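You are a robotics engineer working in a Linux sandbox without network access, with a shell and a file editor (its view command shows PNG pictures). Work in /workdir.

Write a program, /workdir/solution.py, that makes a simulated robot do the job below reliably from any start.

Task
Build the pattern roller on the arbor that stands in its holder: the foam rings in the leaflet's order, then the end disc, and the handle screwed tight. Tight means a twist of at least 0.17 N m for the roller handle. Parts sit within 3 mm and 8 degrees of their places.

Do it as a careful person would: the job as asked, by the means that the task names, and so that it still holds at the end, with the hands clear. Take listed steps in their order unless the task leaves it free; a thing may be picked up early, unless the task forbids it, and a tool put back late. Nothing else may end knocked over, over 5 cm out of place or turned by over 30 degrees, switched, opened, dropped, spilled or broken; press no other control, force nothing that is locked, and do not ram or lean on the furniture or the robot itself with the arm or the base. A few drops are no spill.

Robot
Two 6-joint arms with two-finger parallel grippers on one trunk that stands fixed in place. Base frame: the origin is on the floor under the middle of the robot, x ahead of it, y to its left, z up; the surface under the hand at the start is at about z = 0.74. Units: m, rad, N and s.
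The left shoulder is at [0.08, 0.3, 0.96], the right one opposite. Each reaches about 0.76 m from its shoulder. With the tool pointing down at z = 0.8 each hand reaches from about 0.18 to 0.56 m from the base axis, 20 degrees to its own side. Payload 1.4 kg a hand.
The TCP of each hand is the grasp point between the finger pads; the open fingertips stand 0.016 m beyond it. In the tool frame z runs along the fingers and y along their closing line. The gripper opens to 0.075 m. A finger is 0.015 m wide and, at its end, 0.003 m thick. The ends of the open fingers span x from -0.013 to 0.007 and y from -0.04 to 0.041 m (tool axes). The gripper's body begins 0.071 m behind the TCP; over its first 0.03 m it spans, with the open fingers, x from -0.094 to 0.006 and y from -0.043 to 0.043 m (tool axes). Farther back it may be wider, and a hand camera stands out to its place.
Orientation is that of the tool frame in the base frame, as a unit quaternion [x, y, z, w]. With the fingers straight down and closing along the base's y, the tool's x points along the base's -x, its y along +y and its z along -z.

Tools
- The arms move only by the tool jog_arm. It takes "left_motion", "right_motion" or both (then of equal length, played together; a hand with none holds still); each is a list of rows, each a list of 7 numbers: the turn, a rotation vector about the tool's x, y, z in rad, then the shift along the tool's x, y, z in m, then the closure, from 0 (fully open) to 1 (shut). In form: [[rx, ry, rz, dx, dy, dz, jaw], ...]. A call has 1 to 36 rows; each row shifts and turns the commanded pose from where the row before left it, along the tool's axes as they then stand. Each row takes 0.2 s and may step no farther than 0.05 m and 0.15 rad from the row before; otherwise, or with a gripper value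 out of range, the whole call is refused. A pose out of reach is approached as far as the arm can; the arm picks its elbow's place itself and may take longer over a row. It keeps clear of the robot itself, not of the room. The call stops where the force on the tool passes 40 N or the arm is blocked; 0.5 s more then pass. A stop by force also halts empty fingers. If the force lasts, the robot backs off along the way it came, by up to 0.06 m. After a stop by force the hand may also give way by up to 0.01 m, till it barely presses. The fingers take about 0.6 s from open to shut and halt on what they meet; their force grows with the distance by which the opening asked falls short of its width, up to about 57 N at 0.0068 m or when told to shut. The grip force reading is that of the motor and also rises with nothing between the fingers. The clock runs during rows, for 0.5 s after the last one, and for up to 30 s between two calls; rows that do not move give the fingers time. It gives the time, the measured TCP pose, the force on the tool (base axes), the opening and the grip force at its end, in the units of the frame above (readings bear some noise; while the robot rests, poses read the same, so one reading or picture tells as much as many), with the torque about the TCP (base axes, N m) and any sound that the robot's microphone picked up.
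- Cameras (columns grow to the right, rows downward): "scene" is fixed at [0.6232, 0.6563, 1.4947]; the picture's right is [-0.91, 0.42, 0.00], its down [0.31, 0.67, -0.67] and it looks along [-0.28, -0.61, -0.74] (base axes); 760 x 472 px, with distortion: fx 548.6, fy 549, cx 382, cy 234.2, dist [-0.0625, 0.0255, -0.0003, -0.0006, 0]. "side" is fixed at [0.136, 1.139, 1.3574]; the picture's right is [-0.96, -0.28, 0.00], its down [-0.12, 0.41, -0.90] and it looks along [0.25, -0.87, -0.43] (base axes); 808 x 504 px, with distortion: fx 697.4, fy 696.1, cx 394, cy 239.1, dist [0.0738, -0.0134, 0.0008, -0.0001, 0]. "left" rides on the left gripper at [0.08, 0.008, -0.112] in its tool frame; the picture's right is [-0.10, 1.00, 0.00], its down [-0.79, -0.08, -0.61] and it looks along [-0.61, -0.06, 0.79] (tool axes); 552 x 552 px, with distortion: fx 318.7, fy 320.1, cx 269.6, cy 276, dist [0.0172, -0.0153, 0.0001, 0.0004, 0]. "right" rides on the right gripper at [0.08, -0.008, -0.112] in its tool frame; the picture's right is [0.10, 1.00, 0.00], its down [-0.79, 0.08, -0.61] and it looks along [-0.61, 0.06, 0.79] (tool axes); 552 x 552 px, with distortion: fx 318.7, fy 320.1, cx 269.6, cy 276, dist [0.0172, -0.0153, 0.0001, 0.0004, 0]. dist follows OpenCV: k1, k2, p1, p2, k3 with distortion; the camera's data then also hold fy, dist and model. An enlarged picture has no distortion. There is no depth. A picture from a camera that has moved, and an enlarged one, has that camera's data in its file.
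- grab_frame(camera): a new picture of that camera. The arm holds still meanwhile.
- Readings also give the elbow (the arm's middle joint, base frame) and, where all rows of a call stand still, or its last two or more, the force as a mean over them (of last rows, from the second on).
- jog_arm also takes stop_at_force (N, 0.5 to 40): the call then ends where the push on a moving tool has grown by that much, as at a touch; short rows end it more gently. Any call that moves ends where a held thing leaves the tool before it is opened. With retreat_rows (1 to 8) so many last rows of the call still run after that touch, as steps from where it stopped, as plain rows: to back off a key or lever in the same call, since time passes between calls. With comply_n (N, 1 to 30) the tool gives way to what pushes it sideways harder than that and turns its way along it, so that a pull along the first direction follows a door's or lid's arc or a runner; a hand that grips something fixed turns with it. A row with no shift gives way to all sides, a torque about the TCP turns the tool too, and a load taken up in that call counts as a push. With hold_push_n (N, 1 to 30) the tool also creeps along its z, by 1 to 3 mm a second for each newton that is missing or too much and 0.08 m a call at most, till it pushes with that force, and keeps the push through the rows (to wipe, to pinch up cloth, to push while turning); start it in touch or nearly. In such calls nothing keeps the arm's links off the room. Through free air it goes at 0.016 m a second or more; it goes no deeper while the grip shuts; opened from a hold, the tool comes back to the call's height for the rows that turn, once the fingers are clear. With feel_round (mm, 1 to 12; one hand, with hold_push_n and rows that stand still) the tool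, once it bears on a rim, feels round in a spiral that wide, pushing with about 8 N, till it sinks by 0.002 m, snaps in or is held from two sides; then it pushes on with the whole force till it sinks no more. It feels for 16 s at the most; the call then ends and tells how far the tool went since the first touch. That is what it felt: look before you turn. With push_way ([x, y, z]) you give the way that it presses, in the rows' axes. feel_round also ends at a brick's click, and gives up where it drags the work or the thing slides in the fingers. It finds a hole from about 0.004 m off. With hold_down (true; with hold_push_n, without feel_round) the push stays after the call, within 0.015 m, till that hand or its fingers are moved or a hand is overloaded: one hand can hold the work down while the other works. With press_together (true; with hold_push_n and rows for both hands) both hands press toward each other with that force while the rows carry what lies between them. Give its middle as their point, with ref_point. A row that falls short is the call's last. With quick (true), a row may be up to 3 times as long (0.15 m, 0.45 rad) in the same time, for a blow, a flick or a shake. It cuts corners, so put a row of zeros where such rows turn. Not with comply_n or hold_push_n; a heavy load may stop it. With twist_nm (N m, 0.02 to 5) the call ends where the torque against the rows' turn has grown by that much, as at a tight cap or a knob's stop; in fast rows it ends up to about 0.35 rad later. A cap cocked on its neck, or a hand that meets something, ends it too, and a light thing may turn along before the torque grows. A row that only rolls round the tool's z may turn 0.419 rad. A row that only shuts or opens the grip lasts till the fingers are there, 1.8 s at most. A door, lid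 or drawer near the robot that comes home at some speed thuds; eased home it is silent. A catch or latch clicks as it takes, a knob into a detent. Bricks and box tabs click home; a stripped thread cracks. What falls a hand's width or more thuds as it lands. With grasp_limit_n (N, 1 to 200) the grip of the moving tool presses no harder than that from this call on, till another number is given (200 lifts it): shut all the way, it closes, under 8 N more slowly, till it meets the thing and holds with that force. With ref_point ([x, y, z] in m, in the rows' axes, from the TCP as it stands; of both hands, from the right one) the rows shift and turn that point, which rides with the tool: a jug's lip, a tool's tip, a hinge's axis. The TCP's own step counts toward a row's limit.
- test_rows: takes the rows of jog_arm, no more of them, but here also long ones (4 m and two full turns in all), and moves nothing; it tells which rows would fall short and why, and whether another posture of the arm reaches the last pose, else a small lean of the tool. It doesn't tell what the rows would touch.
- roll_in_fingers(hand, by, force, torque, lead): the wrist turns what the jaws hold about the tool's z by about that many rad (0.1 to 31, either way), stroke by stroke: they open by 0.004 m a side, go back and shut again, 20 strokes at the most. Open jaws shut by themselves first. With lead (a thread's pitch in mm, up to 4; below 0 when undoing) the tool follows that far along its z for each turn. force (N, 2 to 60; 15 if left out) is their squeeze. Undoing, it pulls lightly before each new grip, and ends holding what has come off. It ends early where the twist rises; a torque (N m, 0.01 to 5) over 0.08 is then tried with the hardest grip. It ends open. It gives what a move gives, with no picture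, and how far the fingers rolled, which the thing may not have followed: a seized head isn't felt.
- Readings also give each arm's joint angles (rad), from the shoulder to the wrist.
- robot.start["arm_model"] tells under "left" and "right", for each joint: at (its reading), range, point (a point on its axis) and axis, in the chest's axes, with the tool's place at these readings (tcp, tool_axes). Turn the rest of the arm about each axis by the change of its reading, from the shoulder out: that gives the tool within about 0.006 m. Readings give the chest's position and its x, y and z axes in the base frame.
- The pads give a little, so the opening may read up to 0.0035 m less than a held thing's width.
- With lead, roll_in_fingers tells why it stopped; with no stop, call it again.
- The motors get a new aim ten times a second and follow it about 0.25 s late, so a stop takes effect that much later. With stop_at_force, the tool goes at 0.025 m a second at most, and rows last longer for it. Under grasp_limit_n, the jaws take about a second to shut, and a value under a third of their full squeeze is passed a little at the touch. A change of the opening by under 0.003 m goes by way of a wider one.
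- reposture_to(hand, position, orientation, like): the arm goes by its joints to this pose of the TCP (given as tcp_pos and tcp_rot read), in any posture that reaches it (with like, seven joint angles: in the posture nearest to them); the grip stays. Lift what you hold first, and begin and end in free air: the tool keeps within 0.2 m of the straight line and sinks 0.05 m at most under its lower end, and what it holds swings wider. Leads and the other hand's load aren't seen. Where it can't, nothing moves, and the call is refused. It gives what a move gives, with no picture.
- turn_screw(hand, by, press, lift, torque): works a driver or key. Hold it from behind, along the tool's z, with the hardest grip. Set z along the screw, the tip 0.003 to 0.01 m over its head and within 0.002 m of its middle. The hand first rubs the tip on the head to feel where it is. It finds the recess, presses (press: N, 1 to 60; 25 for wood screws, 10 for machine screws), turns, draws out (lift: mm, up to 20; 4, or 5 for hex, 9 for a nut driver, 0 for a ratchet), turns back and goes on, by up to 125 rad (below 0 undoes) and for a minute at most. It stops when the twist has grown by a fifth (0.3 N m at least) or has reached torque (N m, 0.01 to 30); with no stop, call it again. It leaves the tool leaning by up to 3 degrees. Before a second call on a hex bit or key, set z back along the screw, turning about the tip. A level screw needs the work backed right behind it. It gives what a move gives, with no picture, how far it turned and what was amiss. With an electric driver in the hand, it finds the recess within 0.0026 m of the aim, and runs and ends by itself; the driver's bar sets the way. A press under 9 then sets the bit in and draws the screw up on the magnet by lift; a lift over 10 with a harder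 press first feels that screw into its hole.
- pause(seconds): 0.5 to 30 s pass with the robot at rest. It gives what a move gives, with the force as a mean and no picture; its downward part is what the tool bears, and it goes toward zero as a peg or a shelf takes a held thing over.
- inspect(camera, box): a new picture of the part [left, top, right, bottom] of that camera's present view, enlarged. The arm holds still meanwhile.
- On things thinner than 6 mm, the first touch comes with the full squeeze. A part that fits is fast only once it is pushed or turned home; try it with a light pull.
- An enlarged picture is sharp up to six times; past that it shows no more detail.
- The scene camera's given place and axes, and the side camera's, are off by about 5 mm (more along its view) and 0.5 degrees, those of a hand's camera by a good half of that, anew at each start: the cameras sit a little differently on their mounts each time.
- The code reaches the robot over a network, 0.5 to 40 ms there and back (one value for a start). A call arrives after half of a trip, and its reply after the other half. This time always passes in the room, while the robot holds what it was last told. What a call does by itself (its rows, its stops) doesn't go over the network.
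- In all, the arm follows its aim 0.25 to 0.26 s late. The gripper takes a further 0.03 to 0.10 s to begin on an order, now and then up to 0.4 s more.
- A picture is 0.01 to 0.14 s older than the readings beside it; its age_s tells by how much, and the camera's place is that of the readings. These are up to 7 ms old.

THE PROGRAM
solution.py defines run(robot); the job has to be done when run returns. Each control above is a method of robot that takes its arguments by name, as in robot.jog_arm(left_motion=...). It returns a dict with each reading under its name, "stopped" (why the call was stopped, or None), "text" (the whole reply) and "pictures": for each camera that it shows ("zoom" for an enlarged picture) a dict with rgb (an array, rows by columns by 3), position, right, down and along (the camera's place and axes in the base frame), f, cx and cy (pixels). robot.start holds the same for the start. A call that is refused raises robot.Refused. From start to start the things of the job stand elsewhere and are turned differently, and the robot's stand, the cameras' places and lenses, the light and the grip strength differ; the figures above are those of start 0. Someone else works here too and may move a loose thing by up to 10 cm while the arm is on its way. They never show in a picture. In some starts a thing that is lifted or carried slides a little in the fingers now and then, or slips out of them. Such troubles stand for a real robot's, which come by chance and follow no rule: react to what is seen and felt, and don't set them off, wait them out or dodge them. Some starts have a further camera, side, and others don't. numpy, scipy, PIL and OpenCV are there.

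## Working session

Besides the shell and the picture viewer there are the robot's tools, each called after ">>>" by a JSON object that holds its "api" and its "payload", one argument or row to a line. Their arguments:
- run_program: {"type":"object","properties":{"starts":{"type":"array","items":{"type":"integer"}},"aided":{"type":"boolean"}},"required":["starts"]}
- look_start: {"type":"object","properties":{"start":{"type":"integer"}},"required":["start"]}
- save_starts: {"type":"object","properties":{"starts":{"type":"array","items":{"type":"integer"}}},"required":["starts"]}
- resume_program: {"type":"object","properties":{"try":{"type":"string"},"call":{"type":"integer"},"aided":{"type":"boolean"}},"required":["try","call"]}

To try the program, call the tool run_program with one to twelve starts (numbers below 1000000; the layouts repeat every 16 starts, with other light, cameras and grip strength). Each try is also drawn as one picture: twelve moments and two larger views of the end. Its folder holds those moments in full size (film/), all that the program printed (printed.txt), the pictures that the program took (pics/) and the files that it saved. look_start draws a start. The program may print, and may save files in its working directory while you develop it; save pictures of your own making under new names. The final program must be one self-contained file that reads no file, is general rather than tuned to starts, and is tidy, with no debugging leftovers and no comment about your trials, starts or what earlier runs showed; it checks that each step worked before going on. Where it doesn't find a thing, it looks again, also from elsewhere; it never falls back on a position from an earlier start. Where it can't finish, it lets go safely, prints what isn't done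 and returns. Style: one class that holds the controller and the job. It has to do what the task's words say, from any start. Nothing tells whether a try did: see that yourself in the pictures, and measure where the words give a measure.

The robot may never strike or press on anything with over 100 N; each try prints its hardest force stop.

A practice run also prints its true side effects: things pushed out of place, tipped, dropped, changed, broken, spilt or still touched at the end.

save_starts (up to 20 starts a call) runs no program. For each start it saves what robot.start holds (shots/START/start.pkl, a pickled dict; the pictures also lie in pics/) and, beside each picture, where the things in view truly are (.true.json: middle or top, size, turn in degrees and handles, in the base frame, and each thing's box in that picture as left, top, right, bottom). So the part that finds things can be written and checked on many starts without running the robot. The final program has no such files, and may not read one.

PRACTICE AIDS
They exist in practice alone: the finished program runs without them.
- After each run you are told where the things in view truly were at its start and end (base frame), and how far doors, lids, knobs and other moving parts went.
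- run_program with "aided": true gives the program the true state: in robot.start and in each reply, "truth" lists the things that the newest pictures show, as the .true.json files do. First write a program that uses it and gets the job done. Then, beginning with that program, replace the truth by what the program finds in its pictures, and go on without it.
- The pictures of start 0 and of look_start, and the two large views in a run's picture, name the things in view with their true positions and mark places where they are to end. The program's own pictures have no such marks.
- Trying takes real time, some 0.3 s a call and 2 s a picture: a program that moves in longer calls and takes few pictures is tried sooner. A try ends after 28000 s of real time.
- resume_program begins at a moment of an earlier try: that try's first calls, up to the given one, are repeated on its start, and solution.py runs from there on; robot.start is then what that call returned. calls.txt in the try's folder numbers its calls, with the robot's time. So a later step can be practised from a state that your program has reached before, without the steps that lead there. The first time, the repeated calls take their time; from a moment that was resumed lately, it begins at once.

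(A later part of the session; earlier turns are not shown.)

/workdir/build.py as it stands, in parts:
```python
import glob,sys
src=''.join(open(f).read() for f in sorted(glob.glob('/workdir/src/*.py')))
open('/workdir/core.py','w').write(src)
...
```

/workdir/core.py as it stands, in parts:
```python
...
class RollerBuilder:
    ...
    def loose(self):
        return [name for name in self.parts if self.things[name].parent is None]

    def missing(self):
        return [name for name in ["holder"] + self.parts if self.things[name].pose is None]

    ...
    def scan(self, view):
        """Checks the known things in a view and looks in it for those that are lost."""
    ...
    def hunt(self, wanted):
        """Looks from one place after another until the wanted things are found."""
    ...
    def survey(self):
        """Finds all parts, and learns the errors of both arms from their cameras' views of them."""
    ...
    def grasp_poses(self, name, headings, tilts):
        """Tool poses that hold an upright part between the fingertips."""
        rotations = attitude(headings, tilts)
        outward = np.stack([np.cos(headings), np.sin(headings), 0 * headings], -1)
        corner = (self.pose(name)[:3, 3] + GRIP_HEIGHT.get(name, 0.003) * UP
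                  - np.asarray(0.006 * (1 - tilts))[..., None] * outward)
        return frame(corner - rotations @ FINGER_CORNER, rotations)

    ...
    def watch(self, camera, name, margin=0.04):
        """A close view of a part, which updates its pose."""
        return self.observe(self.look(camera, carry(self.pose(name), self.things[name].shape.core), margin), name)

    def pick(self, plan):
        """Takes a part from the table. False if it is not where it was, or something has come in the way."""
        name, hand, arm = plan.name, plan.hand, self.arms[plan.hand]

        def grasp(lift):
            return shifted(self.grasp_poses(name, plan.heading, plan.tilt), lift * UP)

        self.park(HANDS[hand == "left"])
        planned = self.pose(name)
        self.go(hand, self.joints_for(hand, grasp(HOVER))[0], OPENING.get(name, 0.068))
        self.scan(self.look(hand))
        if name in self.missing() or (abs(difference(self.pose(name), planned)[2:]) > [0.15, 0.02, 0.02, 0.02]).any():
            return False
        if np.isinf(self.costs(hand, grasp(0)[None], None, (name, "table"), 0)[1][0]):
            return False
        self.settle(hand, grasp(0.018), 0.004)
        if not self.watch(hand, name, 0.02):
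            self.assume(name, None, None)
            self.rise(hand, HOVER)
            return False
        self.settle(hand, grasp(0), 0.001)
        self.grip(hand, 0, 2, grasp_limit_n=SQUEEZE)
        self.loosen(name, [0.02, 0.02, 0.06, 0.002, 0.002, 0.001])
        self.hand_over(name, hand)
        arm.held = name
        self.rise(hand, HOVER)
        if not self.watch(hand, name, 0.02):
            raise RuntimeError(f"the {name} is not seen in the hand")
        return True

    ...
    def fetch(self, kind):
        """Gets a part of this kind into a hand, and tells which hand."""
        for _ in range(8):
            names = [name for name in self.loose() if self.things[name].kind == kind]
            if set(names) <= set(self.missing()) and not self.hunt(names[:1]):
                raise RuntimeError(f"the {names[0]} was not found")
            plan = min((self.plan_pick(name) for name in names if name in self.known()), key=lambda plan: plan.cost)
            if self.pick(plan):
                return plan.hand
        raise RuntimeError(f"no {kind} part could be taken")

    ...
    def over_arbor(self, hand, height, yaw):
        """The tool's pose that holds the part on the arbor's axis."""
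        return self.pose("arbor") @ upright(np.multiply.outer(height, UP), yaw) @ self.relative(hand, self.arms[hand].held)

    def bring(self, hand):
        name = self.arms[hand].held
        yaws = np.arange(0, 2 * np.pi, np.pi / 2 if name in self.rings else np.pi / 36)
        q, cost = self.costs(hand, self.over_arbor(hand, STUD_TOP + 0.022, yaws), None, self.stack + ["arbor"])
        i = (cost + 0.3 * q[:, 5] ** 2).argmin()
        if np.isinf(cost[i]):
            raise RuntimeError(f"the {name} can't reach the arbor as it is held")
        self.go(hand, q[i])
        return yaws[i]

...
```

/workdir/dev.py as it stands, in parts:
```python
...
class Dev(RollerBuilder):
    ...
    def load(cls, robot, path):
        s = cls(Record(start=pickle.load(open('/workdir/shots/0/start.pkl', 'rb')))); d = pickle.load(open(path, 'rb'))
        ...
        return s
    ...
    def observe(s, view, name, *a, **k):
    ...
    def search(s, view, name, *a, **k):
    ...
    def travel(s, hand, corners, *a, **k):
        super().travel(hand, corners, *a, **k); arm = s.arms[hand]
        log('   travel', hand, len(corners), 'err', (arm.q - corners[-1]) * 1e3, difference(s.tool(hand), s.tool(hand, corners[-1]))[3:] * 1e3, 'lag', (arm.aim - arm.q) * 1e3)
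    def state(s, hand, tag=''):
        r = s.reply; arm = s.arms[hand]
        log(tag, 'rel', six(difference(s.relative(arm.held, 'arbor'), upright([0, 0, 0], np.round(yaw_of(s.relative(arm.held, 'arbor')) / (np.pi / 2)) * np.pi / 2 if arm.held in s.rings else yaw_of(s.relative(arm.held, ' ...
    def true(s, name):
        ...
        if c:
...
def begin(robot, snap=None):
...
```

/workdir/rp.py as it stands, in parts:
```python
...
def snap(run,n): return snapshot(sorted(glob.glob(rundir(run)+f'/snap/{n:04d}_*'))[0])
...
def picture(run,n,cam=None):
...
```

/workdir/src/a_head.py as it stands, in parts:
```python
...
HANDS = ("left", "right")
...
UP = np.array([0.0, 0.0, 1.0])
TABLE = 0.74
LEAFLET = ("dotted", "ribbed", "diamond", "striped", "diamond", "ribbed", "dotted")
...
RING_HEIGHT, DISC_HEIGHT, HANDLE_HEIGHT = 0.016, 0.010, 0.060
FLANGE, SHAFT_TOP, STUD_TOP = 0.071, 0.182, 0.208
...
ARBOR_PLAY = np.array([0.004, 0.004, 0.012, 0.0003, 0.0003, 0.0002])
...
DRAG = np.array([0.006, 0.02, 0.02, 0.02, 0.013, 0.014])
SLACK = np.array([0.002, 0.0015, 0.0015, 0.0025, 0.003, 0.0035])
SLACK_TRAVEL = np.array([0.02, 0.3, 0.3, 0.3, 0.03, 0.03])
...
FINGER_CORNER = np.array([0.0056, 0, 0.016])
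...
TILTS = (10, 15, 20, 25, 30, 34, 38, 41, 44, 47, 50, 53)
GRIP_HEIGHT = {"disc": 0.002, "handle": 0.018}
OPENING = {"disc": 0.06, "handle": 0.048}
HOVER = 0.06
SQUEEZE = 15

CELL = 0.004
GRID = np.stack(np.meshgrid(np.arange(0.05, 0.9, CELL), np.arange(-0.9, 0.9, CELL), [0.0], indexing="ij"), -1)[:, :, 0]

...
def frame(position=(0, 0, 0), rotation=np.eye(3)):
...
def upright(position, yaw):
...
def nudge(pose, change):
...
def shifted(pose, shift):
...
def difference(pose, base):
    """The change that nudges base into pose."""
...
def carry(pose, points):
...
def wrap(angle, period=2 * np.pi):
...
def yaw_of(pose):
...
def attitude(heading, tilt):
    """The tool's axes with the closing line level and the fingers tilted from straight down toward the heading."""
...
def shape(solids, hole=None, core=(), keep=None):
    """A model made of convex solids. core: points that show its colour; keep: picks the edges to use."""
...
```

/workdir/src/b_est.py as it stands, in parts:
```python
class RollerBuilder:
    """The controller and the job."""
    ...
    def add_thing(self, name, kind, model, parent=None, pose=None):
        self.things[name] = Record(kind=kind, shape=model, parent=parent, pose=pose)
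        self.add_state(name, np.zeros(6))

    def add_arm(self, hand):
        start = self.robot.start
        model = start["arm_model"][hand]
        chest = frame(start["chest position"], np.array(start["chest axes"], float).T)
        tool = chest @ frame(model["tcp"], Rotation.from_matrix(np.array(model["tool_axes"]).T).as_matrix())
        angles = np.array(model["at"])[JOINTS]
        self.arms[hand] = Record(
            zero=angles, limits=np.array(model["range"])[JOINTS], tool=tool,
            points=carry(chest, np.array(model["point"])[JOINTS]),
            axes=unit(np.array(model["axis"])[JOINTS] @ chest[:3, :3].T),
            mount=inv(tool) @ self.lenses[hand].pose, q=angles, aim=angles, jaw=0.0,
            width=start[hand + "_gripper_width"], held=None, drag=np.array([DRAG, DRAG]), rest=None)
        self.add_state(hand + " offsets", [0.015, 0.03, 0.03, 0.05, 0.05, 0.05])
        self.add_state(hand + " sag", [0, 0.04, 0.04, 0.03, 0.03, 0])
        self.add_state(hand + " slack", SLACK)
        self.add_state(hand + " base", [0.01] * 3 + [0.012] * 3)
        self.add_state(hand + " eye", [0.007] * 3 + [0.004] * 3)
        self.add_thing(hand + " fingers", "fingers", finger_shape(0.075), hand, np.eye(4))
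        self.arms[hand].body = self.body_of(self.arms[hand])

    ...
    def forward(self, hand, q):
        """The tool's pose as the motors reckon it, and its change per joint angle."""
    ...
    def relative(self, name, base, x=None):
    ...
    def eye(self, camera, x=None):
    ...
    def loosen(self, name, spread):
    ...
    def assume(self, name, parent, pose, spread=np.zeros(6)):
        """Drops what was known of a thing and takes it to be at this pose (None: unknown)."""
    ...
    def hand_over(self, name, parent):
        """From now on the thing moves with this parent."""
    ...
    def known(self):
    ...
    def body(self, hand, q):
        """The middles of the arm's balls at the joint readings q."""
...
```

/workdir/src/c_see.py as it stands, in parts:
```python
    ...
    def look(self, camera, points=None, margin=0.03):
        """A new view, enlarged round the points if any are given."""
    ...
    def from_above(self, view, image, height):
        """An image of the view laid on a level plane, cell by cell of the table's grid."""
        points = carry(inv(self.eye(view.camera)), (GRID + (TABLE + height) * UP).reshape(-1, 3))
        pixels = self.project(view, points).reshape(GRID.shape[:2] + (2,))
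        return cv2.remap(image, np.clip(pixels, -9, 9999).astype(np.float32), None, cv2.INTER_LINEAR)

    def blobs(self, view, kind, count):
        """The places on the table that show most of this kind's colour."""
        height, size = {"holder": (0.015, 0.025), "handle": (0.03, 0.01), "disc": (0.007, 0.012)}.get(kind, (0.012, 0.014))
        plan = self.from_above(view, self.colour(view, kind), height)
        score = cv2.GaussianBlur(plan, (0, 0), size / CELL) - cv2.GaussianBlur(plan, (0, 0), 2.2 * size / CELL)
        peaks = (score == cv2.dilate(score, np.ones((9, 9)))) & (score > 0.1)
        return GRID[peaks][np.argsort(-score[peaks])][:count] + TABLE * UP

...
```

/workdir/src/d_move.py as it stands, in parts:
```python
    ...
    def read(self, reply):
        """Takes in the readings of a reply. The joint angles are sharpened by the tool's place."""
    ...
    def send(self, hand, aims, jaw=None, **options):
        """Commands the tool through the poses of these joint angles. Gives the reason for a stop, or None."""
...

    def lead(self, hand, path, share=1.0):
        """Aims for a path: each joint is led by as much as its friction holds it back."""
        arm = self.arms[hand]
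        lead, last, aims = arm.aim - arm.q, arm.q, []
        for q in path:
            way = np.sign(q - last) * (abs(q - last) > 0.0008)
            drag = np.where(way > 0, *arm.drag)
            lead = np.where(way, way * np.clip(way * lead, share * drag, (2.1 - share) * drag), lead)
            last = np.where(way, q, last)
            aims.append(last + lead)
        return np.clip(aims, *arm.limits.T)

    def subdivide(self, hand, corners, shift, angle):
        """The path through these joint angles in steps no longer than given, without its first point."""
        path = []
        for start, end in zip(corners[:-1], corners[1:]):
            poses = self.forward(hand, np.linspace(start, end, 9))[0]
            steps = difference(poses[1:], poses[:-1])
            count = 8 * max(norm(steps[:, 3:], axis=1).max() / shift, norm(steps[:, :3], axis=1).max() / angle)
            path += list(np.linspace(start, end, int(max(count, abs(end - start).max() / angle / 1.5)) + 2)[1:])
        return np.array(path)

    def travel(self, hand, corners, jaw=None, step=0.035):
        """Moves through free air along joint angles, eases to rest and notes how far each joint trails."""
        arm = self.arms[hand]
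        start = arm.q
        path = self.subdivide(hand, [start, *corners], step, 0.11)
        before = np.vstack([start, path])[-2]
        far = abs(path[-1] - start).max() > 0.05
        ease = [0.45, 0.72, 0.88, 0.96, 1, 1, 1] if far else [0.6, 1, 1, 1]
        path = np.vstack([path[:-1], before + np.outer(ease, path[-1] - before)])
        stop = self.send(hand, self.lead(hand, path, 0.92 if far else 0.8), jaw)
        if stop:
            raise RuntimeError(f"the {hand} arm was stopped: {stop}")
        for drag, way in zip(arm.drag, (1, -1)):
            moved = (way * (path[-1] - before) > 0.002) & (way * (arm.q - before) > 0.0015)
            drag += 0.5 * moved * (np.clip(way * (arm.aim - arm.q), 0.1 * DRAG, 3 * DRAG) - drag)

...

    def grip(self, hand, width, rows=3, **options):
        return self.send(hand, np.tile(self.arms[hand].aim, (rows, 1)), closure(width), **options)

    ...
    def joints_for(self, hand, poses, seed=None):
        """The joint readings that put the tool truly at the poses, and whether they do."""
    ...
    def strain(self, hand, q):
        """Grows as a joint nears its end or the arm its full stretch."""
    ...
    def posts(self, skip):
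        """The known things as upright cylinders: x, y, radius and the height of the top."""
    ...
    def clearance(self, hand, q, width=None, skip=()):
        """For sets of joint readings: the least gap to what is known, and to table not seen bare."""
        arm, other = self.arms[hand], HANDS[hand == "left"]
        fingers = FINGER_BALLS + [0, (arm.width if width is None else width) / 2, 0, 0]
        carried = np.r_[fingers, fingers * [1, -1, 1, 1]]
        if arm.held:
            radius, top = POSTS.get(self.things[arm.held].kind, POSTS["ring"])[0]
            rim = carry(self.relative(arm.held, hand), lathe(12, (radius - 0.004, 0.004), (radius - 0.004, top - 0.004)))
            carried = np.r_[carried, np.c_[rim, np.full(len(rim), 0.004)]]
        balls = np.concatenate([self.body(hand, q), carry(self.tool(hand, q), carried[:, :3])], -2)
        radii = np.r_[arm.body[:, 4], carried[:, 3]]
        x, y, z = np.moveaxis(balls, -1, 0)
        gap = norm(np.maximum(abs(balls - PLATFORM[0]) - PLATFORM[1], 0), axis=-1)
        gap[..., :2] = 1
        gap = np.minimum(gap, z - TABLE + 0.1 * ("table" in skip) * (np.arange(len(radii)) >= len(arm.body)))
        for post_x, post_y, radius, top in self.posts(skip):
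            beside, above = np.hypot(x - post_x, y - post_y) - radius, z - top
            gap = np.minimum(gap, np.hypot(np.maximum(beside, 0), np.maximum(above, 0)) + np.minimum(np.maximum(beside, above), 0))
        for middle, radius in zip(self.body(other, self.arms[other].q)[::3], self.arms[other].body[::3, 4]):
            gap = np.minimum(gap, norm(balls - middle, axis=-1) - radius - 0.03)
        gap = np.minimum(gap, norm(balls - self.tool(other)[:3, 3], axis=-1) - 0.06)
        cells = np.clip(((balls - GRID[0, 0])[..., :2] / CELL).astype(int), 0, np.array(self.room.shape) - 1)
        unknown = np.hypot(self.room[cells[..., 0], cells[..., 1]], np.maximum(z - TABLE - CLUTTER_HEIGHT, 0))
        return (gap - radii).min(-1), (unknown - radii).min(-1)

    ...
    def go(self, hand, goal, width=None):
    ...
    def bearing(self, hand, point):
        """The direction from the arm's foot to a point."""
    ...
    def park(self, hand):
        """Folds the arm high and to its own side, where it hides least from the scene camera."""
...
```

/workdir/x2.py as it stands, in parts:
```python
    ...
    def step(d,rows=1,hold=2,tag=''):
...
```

View /workdir/tmp/m.png

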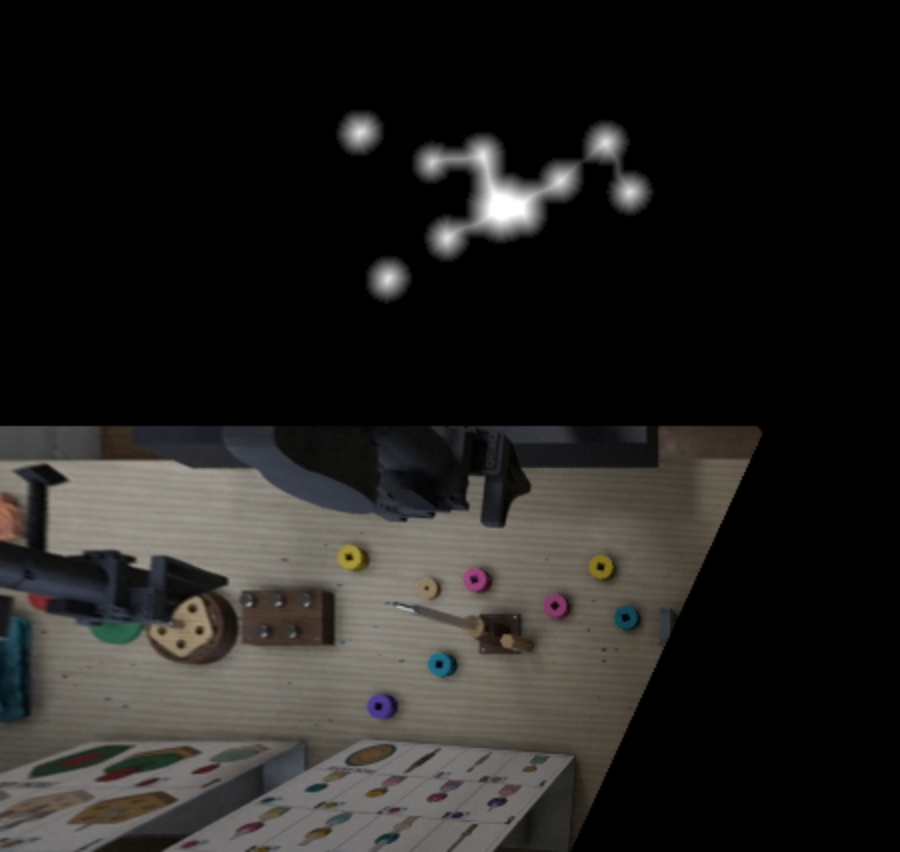

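```bash
cd /workdir && python3 - <<'EOF'
import pickle
print([ (pickle.load(open(f'shots/{i}/start.pkl','rb'))['chest position'], pickle.load(open(f'shots/{i}/start.pkl','rb'))['arm_model']['left']['point'][0]) for i in range(0,16,2)])
def sub(f,*pairs):
    s=open('src/'+f).read()
    for a,b in zip(pairs[::2],pairs[1::2]):
        assert a in s,(f,a); s=s.replace(a,b)
    open('src/'+f,'w').write(s)
sub('a_head.py','[0.0], indexing','[TABLE], indexing',
 'SLACK = np','SCATTER = np.array([0.002, 0.003, 0.006, 0.004, 0.002, 0.003])\nSLACK = np')
sub('c_see.py','(GRID + (TABLE + height) * UP)','(GRID + height * UP)','[:count] + TABLE * UP','[:count]')
s=open('src/d_move.py').read()
a=s.index('    def lead('); b=s.index('    def subdivide(')
s=s[:a]+'''    def lead(self, hand, path):
        """Aims for a path: each joint is led by as much as its friction holds it back."""
        arm = self.arms[hand]
        lead, last, aims = arm.drag.mean(0), arm.q, []
        for q in path:
            moving = abs(q - last) > 0.001
            lead = np.where(moving, np.where(q > last, *arm.drag), lead)
            last = np.where(moving, q, last)
            aims.append(last + lead)
        return np.clip(aims, *arm.limits.T)

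'''+s[b:]
a=s.index('    def travel('); b=s.index('    def grip(')
s=s[:a]+'''    def travel(self, hand, corners, jaw=None, step=0.035, free=True):
        """Moves along joint angles, eases to rest and slackens. In free air it notes how far each joint trails."""
        arm = self.arms[hand]
        path = self.subdivide(hand, [arm.q, *corners], step, 0.11)
        before = np.vstack([arm.q, path])[-2]
        ease = [0.45, 0.72, 0.88, 0.96, 1, 1, 1] if abs(path[-1] - before).max() > 0.03 else [0.6, 1, 1, 1]
        path = np.vstack([path[:-1], before + np.outer(ease, path[-1] - before)])
        aims = self.lead(hand, path)
        stop = self.send(hand, np.vstack([aims, path[-1] + arm.drag.mean(0)]), jaw)
        if stop:
            raise RuntimeError(f"the {hand} arm was stopped: {stop}")
        for drag, way in zip(arm.drag, (1, -1)):
            moved = free & (way * (path[-1] - before) > 0.0015)
            drag += 0.3 * moved * (way * np.clip(way * (aims[-1] - arm.q), 0.1 * DRAG, 3 * DRAG) - drag)

    def misfit(self, hand, pose, play):
        """How far the held part, or else the tool, is from where the tool's pose would put it, in units of the play.

        play: the turn, the level shift and the rise that may remain. Also gives the change per joint angle.
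        """
        arm = self.arms[hand]
        part, tool = self.pose(arm.held or hand), self.tool(hand)
        slope = self.forward(hand, arm.q)[1]
        slope[3:] += np.cross(slope[:3].T, part[:3, 3] - tool[:3, 3]).T
        scale = np.repeat(play, (3, 2, 1))
        return difference(pose @ inv(tool) @ part, part) / scale, slope / scale[:, None]

    def inch(self, hand, pose, play, free=True):
        """One small move toward a pose. Each joint that moves stops a little off, so few are moved."""
        error, slope = self.misfit(hand, pose, play)
        choices = np.array(list(itertools.product((0, 1), repeat=6)))[1:]
        slopes = slope * choices[:, None]
        back = np.swapaxes(slopes, 1, 2)
        steps = solve(back @ slopes + 50 * np.eye(6), back @ error[:, None])[..., 0]
        left = norm(error - steps @ slope.T, axis=1) ** 2 + choices @ (SCATTER * norm(slope, axis=0)) ** 2
        self.travel(hand, [self.arms[hand].q + steps[left.argmin()]], step=0.006, free=free)

    def straight(self, hand, pose, step=0.02, free=True):
        """Moves the tool to a pose on a straight line."""
        start = self.tool(hand)
        change = difference(pose, start)
        shares = np.linspace(0, 1, int(max(norm(change[3:]) / 0.015, norm(change[:3]) / 0.1)) + 2)[1:]
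        q, reached = self.joints_for(hand, nudge(start, np.outer(shares, change)), self.arms[hand].q)
        if not reached[-1]:
            raise RuntimeError(f"a pose is out of the {hand} arm's reach")
        self.travel(hand, q, step=step, free=free)

    def settle(self, hand, pose, play):
        """Brings the tool to a nearby pose and works off what friction leaves over."""
        if norm(difference(pose, self.tool(hand)) * [0.1, 0.1, 0.1, 1, 1, 1]) > 0.008:
            self.straight(hand, pose)
        for _ in range(8):
            if norm(self.misfit(hand, pose, play)[0]) > 1:
                self.inch(hand, pose, play)

    def rise(self, hand, height):
        """Lifts the tool, as straight up as the arm can."""
        poses = shifted(self.tool(hand), np.outer(np.linspace(0, height, int(height / 0.02) + 2)[1:], UP))
        self.travel(hand, self.joints_for(hand, poses, self.arms[hand].q)[0], step=0.025)

'''+s[b:]
s=s.replace('''        for middle, radius in zip(self.body(other, self.arms[other].q)[::3], self.arms[other].body[::3, 4]):
            gap = np.minimum(gap, norm(balls - middle, axis=-1) - radius - 0.03)
        gap = np.minimum(gap, norm(balls - self.tool(other)[:3, 3], axis=-1) - 0.06)
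''','''        if other not in skip:
            for middle, radius in zip(self.body(other, self.arms[other].q)[::3], self.arms[other].body[::3, 4]):
                gap = np.minimum(gap, norm(balls - middle, axis=-1) - radius - 0.03)
            gap = np.minimum(gap, norm(balls - self.tool(other)[:3, 3], axis=-1) - 0.06)
''')
open('src/d_move.py','w').write(s)
EOF
cat > sub.py <<'EOF'
def sub(f,*pairs):
    f='/workdir/'+(f if f in('dev.py','rp.py') else 'src/'+f); s=open(f).read()
    for a,b in zip(pairs[::2],pairs[1::2]):
        assert s.count(a)>=1,(f,a); s=s.replace(a,b)
    open(f,'w').write(s)
def meth(f,name,text):
    """replace a method (or append if absent)"""
    import re
    f='/workdir/src/'+f; s=open(f).read(); m=re.search(r'^(    @staticmethod\n)?    def '+name+r'\(.*?(?=^    def |^    @|^    # -----|^\S|\Z)',s,re.S|re.M)
    tail=m.group(0)[len(m.group(0).rstrip('\n')):]
    open(f,'w').write(s[:m.start()]+(text.strip('\n')+tail if text else '')+s[m.end():])
EOF
cat > src/f_job.py <<'EOF'

    # ----- picking up -----

    def grasp_poses(self, name, headings, tilts):
        """Tool poses that hold an upright part between the fingertips."""
        rotations = attitude(headings, tilts)
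        outward = np.stack([np.cos(headings), np.sin(headings), 0 * headings], -1)
        corner = (self.pose(name)[:3, 3] + GRIP_HEIGHT.get(name, 0.003) * UP
                  - np.asarray(0.006 * (1 - tilts))[..., None] * outward)
        return frame(corner - rotations @ FINGER_CORNER, rotations)

    def costs(self, hand, poses, width, skip, least=0.003):
        """Joint readings for the poses, and how awkward each is once the other arm is out of the way."""
        q, reached = self.joints_for(hand, poses)
        cost = np.full(len(q), np.inf)
        if reached.any():
            gap, unknown = self.clearance(hand, q[reached], width, (*skip, *HANDS))
            cost[reached] = (np.where(gap < least, np.inf, 3 * np.maximum(1 - gap / 0.025, 0) ** 2)
                             + 3 * np.clip(1 - unknown / 0.015, 0, 2) + 2 * self.strain(hand, q[reached]))
        return q, cost

    def main_hand(self):
        return min(HANDS, key=lambda hand: norm(self.pose("holder")[:3, 3] - self.arms[hand].points[0]))

    def plan_pick(self, name):
        """The best hand, heading and tilt to take a part with: straight onto the arbor, or to a better place first."""
        swings, tilts = (np.radians(grid).ravel() for grid in np.meshgrid(np.arange(-100, 101, 5), TILTS, indexing="ij"))
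        part, arbor, plans = self.pose(name), self.pose("arbor"), []
        for hand in sorted(HANDS, key=lambda hand: hand != self.main_hand()):
            headings = self.bearing(hand, part[:3, 3]) + swings
            if name == "handle":
                headings = headings - wrap(headings - yaw_of(part) - np.pi / 2, np.pi / 3)
            grasps = self.grasp_poses(name, headings, tilts)
            taking = np.maximum(*(self.costs(hand, shifted(grasps, lift * UP), OPENING.get(name, 0.068), (name, "table"))[1]
                                  for lift in (0, HOVER))) + 0.15 * swings ** 2 + 2 * (tilts - 0.45) ** 2
            ends = self.bearing(hand, arbor[:3, 3]) + swings
            over = shifted(self.grasp_poses(name, ends, tilts), arbor[:3, 3] - part[:3, 3] + (STUD_TOP + 0.025) * UP)
            giving = self.costs(hand, over, 0.05, self.stack + ["arbor"])[1].reshape(-1, len(TILTS))
            room = 6 if name == "handle" else 2
            giving = np.max([np.roll(giving, by, 0) for by in (-room, 0, room)], 0).ravel()
            giving += 0.3 * swings ** 2 + 10 * np.maximum(tilts - 0.5, 0) ** 2
            if not plans:
                detour = giving.min() + DETOUR * (1 + self.things[name].moves)
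            fitting = tilts[:, None] == tilts
            if name in self.rings:
                fitting &= abs(wrap(ends - yaw_of(arbor) - headings[:, None] + yaw_of(part), np.pi / 2)) < 0.045
            elif name == "handle" and plans:
                fitting[:] = False
            for direct, total in ((True, taking + np.where(fitting, giving, np.inf).min(1)), (False, taking + detour)):
                i = total.argmin()
                plans.append(Record(cost=total[i], name=name, hand=hand, heading=headings[i], tilt=tilts[i], direct=direct))
        return min(plans, key=lambda plan: plan.cost)

    def watch(self, camera, name, margin=0.02):
        """A close view of a part, which updates its pose."""
        return self.observe(self.look(camera, carry(self.pose(name), self.things[name].shape.core), margin), name)

    def check_hold(self, hand, view):
        """Finds the held part in the view, also where it has slid in the fingers."""
        arm = self.arms[hand]
        if arm.width > 0.006:
            for slide in (1, 5, 12):
                self.loosen(arm.held, slide * np.array([0.006, 0.02, 0.006, 0.0007, 0.0001, 0.0007]))
                if self.observe(view, arm.held):
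                    return
        raise RuntimeError(f"the {arm.held} is not seen in the {hand} hand")

    def pick(self, plan):
        """Takes a part from the table. False if it is not where it was, or something has come in the way."""
        name, hand, arm = plan.name, plan.hand, self.arms[plan.hand]

        def grasp(lift):
            return shifted(self.grasp_poses(name, plan.heading, plan.tilt), lift * UP)

        self.park(HANDS[hand == "left"])
        planned = self.pose(name)
        self.go(hand, self.joints_for(hand, grasp(HOVER))[0], OPENING.get(name, 0.068))
        self.scan(self.look(hand))
        if name in self.missing() or (abs(difference(self.pose(name), planned)[2:]) > [0.15, 0.02, 0.02, 0.02]).any():
            return False
        if np.isinf(self.costs(hand, grasp(0)[None], None, (name, "table"), 0)[1][0]):
            return False
        self.straight(hand, grasp(0.02))
        if not self.watch(hand, name):
            self.assume(name, None, None)
            self.rise(hand, HOVER)
            return False
        self.settle(hand, grasp(0), (0.05, 0.0022, 0.0016))
        self.grip(hand, 0, 2, grasp_limit_n=SQUEEZE)
        self.loosen(name, [0.02, 0.02, 0.06, 0.002, 0.002, 0.001])
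        self.hand_over(name, hand)
        arm.held = name
        self.rise(hand, HOVER)
        self.check_hold(hand, self.look(hand, carry(self.pose(name), self.things[name].shape.core), 0.02))
        return True

    def let_go(self, hand, parent):
        arm = self.arms[hand]
        self.hand_over(arm.held, parent)
        self.grip(hand, OPENING.get(arm.held, 0.068))
        arm.held = None

    def set_down(self, hand):
        """Puts the held part on a free spot that the arm nearest to the arbor reaches well."""
        name = self.arms[hand].held
        spots, room = GRID[::6, ::6].reshape(-1, 3), self.room[::6, ::6].ravel()
        for x, y, radius, top in self.posts(()):
            room = np.minimum(room, np.hypot(spots[:, 0] - x, spots[:, 1] - y) - radius - 0.3 * max(top - TABLE - 0.02, 0))
        cost = 8 * np.maximum(1 - room / 0.09, 0) ** 2 + 100 * (room < 0.04) + 300 * np.maximum(0.36 - spots[:, 0], 0) ** 2
        for user in (hand, self.main_hand()):
            cost += 30 * (norm((spots - self.arms[user].points[0])[:, :2], axis=1) - 0.4) ** 2
        best = np.repeat(np.argsort(cost)[:25], 24)
        poses = upright(spots[best], np.arange(len(best)) * np.pi / 12) @ self.relative(hand, name)
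        q, above = self.costs(hand, shifted(poses, HOVER * UP), None, ("table",))
        cost = cost[best] + above + self.costs(hand, poses, OPENING.get(name, 0.068), ("table",))[1] + 0.3 * q[:, 5] ** 2
        if cost.min() > 100:
            raise RuntimeError(f"there is no room to set the {name} down")
        self.go(hand, q[cost.argmin()])
        self.scan(self.look(hand))
        self.settle(hand, shifted(poses[cost.argmin()], 0.008 * UP), (0.04, 0.006, 0.003))
        self.straight(hand, shifted(self.tool(hand), (TABLE - 0.002 - self.pose(name)[2, 3]) * UP), 0.004, False)
        self.let_go(hand, None)
        pose = self.pose(name)
        self.assume(name, None, upright([*pose[:2, 3], TABLE], yaw_of(pose)), [0.001, 0.001, 0.08, 0.004, 0.004, 0.0003])
        self.things[name].moves += 1
        self.rise(hand, HOVER + 0.02)
        if not self.watch(hand, name):
            self.assume(name, None, None)

    def fetch(self, kind):
        """Gets a part of this kind into a hand so that it can go onto the arbor, and tells which hand."""
        for _ in range(8):
            names = [name for name in self.loose() if self.things[name].kind == kind]
            if set(names) <= set(self.missing()) and not self.hunt(names[:1]):
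                raise RuntimeError(f"the {names[0]} was not found")
            plan = min((self.plan_pick(name) for name in names if name in self.known()), key=lambda plan: plan.cost)
            if np.isinf(plan.cost):
                raise RuntimeError(f"the {plan.name} is out of reach")
            if self.pick(plan):
                if plan.direct:
                    return plan.hand
                self.set_down(plan.hand)
        raise RuntimeError(f"no {kind} part could be taken")

    # ----- putting on -----

    def over_arbor(self, hand, height, yaw):
        """The tool's pose that holds the part on the arbor's axis."""
        return self.pose("arbor") @ upright(np.multiply.outer(height, UP), yaw) @ self.relative(hand, self.arms[hand].held)

    def height(self, name):
        return self.relative(name, "arbor")[2, 3]

    def bring(self, hand):
        """Carries the held part over the arbor and tells the yaw at which it will go on."""
        name = self.arms[hand].held
        yaws = np.arange(0, 2 * np.pi, np.pi / 2 if name in self.rings else np.pi / 36)
        q, cost = self.costs(hand, self.over_arbor(hand, STUD_TOP + 0.022, yaws), None, self.stack + ["arbor"])
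        i = (cost + 0.3 * q[:, 5] ** 2).argmin()
        if np.isinf(cost[i]):
            raise RuntimeError(f"the {name} can't reach the arbor as it is held")
        self.go(hand, q[i])
        self.sight(hand, 0.06)
        return yaws[i]

    def sight(self, hand, lowest=SHAFT_TOP - 0.025):
        """Sees the held part, and the arbor down to this height, in one picture."""
        name = self.arms[hand].held
        view = self.look(hand, np.r_[carry(self.pose(name), self.things[name].shape.core),
                                     carry(self.pose("arbor"), np.outer([lowest, STUD_TOP], UP))], 0.012)
        self.check_hold(hand, view)
        if not any([self.observe(view, other) for other in self.stack[-2:] + ["arbor"]]):
            raise RuntimeError("the arbor is not seen under the hand")

    def enter(self, hand, mouth, yaw, play, depth):
        """Lines the held part up just over a step of the arbor and lets it sink over that step."""
        name = self.arms[hand].held
        for _ in range(4):
            for _ in range(5):
                self.settle(hand, self.over_arbor(hand, mouth + 0.004, yaw), play)
                self.sight(hand)
                if norm(self.misfit(hand, self.over_arbor(hand, mouth + 0.004, yaw), play)[0]) < 1.3:
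                    break
            self.inch(hand, shifted(self.tool(hand), (mouth - depth - self.height(name)) * UP), (0.06, play[1], 0.002), False)
            if self.height(name) < mouth - 0.4 * depth:
                return
        raise RuntimeError(f"the {name} does not go onto the arbor")

    def jostled(self):
        """The arbor has play in its holder; after a touch it may stand a little differently."""
        self.assume("arbor", "holder", np.eye(4), ARBOR_PLAY)

    def mount(self, hand):
        """Threads the held ring or disc onto the arbor, guides it down as far as the palm allows and lets it go."""
        name, seat = self.arms[hand].held, FLANGE + RING_HEIGHT * len(self.stack)
        yaw = self.bring(hand)
        if name == "disc":
            self.enter(hand, STUD_TOP, yaw, (0.04, 0.0008, 0.002), 0.007)
        else:
            self.settle(hand, self.over_arbor(hand, STUD_TOP + 0.008, yaw), (0.04, 0.002, 0.005))
            self.enter(hand, SHAFT_TOP, yaw, (0.025, 0.0013, 0.0025), 0.009)
        release = max(seat + 0.003, STUD_TOP - PALM_DEPTH)
        self.straight(hand, shifted(self.tool(hand), (release - self.height(name)) * UP), 0.008, False)
        self.let_go(hand, "arbor")
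        self.stack.append(name)
        self.jostled()
        self.assume(name, "arbor", upright(seat * UP, yaw), [0.004, 0.004, 0.02, 0.0003, 0.0003, 0.0003])
        self.rise(hand, STUD_TOP + 0.02 - release)
        self.watch(hand, name)


def run(robot):
    RollerBuilder(robot).run()
EOF
python3 - <<'EOF'
from sub import *
sub('a_head.py','HOVER = 0.06\n','HOVER = 0.06\nPALM_DEPTH = 0.075\nDETOUR = 1.5\n')
sub('b_est.py','parent=parent, pose=pose)','parent=parent, pose=pose, moves=0)')
sub('dev.py',"""    def state(s, hand""","""    def sight(s, hand, *a, **k):
        s.state(hand, 'moved'); super().sight(hand, *a, **k); s.state(hand, 'seen ')
    def enter(s, hand, *a, **k):
        super().enter(hand, *a, **k); s.state(hand, 'entered'); s.true(s.arms[hand].held)
    def let_go(s, hand, *a, **k):
        n = s.arms[hand].held; s.state(hand, 'let_go'); super().let_go(hand, *a, **k); s.true(n)
    def state(s, hand""", "'lag', (arm.aim - arm.q) * 1e3)\n", "'mv', (corners[-1] - q0) * 1e3 if abs(corners[-1] - q0).max() < .05 else '')\n",
"super().travel(hand, corners, *a, **k); arm = s.arms[hand]","arm = s.arms[hand]; q0 = arm.q; super().travel(hand, corners, *a, **k)",
"'lag', (arm.aim - arm.q) * 1e3, 'F'","'F'")
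EOF
cat > x1.py <<'EOF'
def run(robot):
    b=begin(robot); b.survey()
    for kind in LEAFLET+('disc',): b.mount(b.fetch(kind))
    h=b.fetch('handle'); b.bring(h); b.snap('end')
EOF
python3 build.py x1.py
```

```text
[([-0.0001, -0.0, 0.96], [0.06, 0.3, -0.0409]), ([-0.0001, 0.0001, 0.9597], [0.06, 0.3, -0.0409]), ([-0.0001, -0.0001, 0.9601], [0.06, 0.3, -0.0409]), ([0.0, 0.0002, 0.9602], [0.06, 0.3, -0.0409]), ([0.0, 0.0001, 0.9602], [0.06, 0.3, -0.0409]), ([0.0001, -0.0001, 0.9599], [0.06, 0.3, -0.0409]), ([-0.0, 0.0001, 0.9601], [0.06, 0.3, -0.0409]), ([-0.0001, 0.0001, 0.9602], [0.06, 0.3, -0.0409])]
```

>>> {"api": "run_program", "payload": {
  "starts": [0],
  "aided": true
}}

```text
start 0: the program ran to its end; ended at 468 s after 225 calls; force stops 0; side effects: roller handle is still touched; picture: runs/009_start0/film.png
truly, at the start (base frame, m): dotted ring middle [0.431, 0.355, 0.748], turned 107.0 degrees; ribbed ring middle [0.311, -0.186, 0.748], turned -170.0 degrees; diamond pattern ring middle [0.407, 0.217, 0.748], turned -142.0 degrees; striped ring middle [0.604, -0.129, 0.748], turned 175.0 degrees; diamond pattern ring middle [0.356, 0.06, 0.748], turned -165.0 degrees; ribbed ring middle [0.332, 0.307, 0.748], turned 166.0 degrees; dotted ring middle [0.522, -0.01, 0.748], turned 173.0 degrees; end disc middle [0.371, -0.04, 0.745], turned -26.0 degrees; roller handle middle [0.484, 0.155, 0.77], turned 119.0 degrees; ball castor middle [0.4, -0.31, 0.759], turned 90.0 degrees; ball castor middle [0.4, -0.254, 0.759], turned 90.0 degrees; ball castor middle [0.46, -0.282, 0.759], turned 90.0 degrees; ball castor middle [0.4, -0.366, 0.759], turned 90.0 degrees; ball castor middle [0.46, -0.338, 0.759], turned 90.0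 degrees; baren sole middle [0.45, -0.5, 0.784], turned -90.0 degrees; roller arbor middle [0.46, 0.1, 0.847], turned -90.0 degrees
truly, at the end (base frame, m): dotted ring middle [0.46, 0.1, 0.915], turned 90.0 degrees; ribbed ring middle [0.46, 0.1, 0.899], turned -90.0 degrees; diamond pattern ring middle [0.46, 0.1, 0.851], turned 180.0 degrees; striped ring middle [0.46, 0.1, 0.867], turned 180.0 degrees; diamond pattern ring middle [0.46, 0.1, 0.883], turned -180.0 degrees; ribbed ring middle [0.46, 0.1, 0.835], turned -180.0 degrees; dotted ring middle [0.46, 0.1, 0.819], turned -180.0 degrees; end disc middle [0.459, 0.1, 0.928], turned -8.0 degrees; roller handle middle [0.459, 0.1, 1.0], turned -180.0 degrees; roller arbor middle [0.46, 0.1, 0.847], turned -90.0 degrees; ball castor middle [0.4, -0.366, 0.759], turned 90.0 degrees; baren sole middle [0.45, -0.5, 0.784], turned -90.0 degrees; ball castor middle [0.4, -0.31, 0.759], turned 90.0 degrees; ball castor middle [0.46, -0.338, 0.759], turned 90.0 degrees; ball castor middle [0.4, -0.254, 0.759], turned 90.0 degrees; ball castor middle [0.46, -0.282, 0.759], turned 90.0 degrees
```

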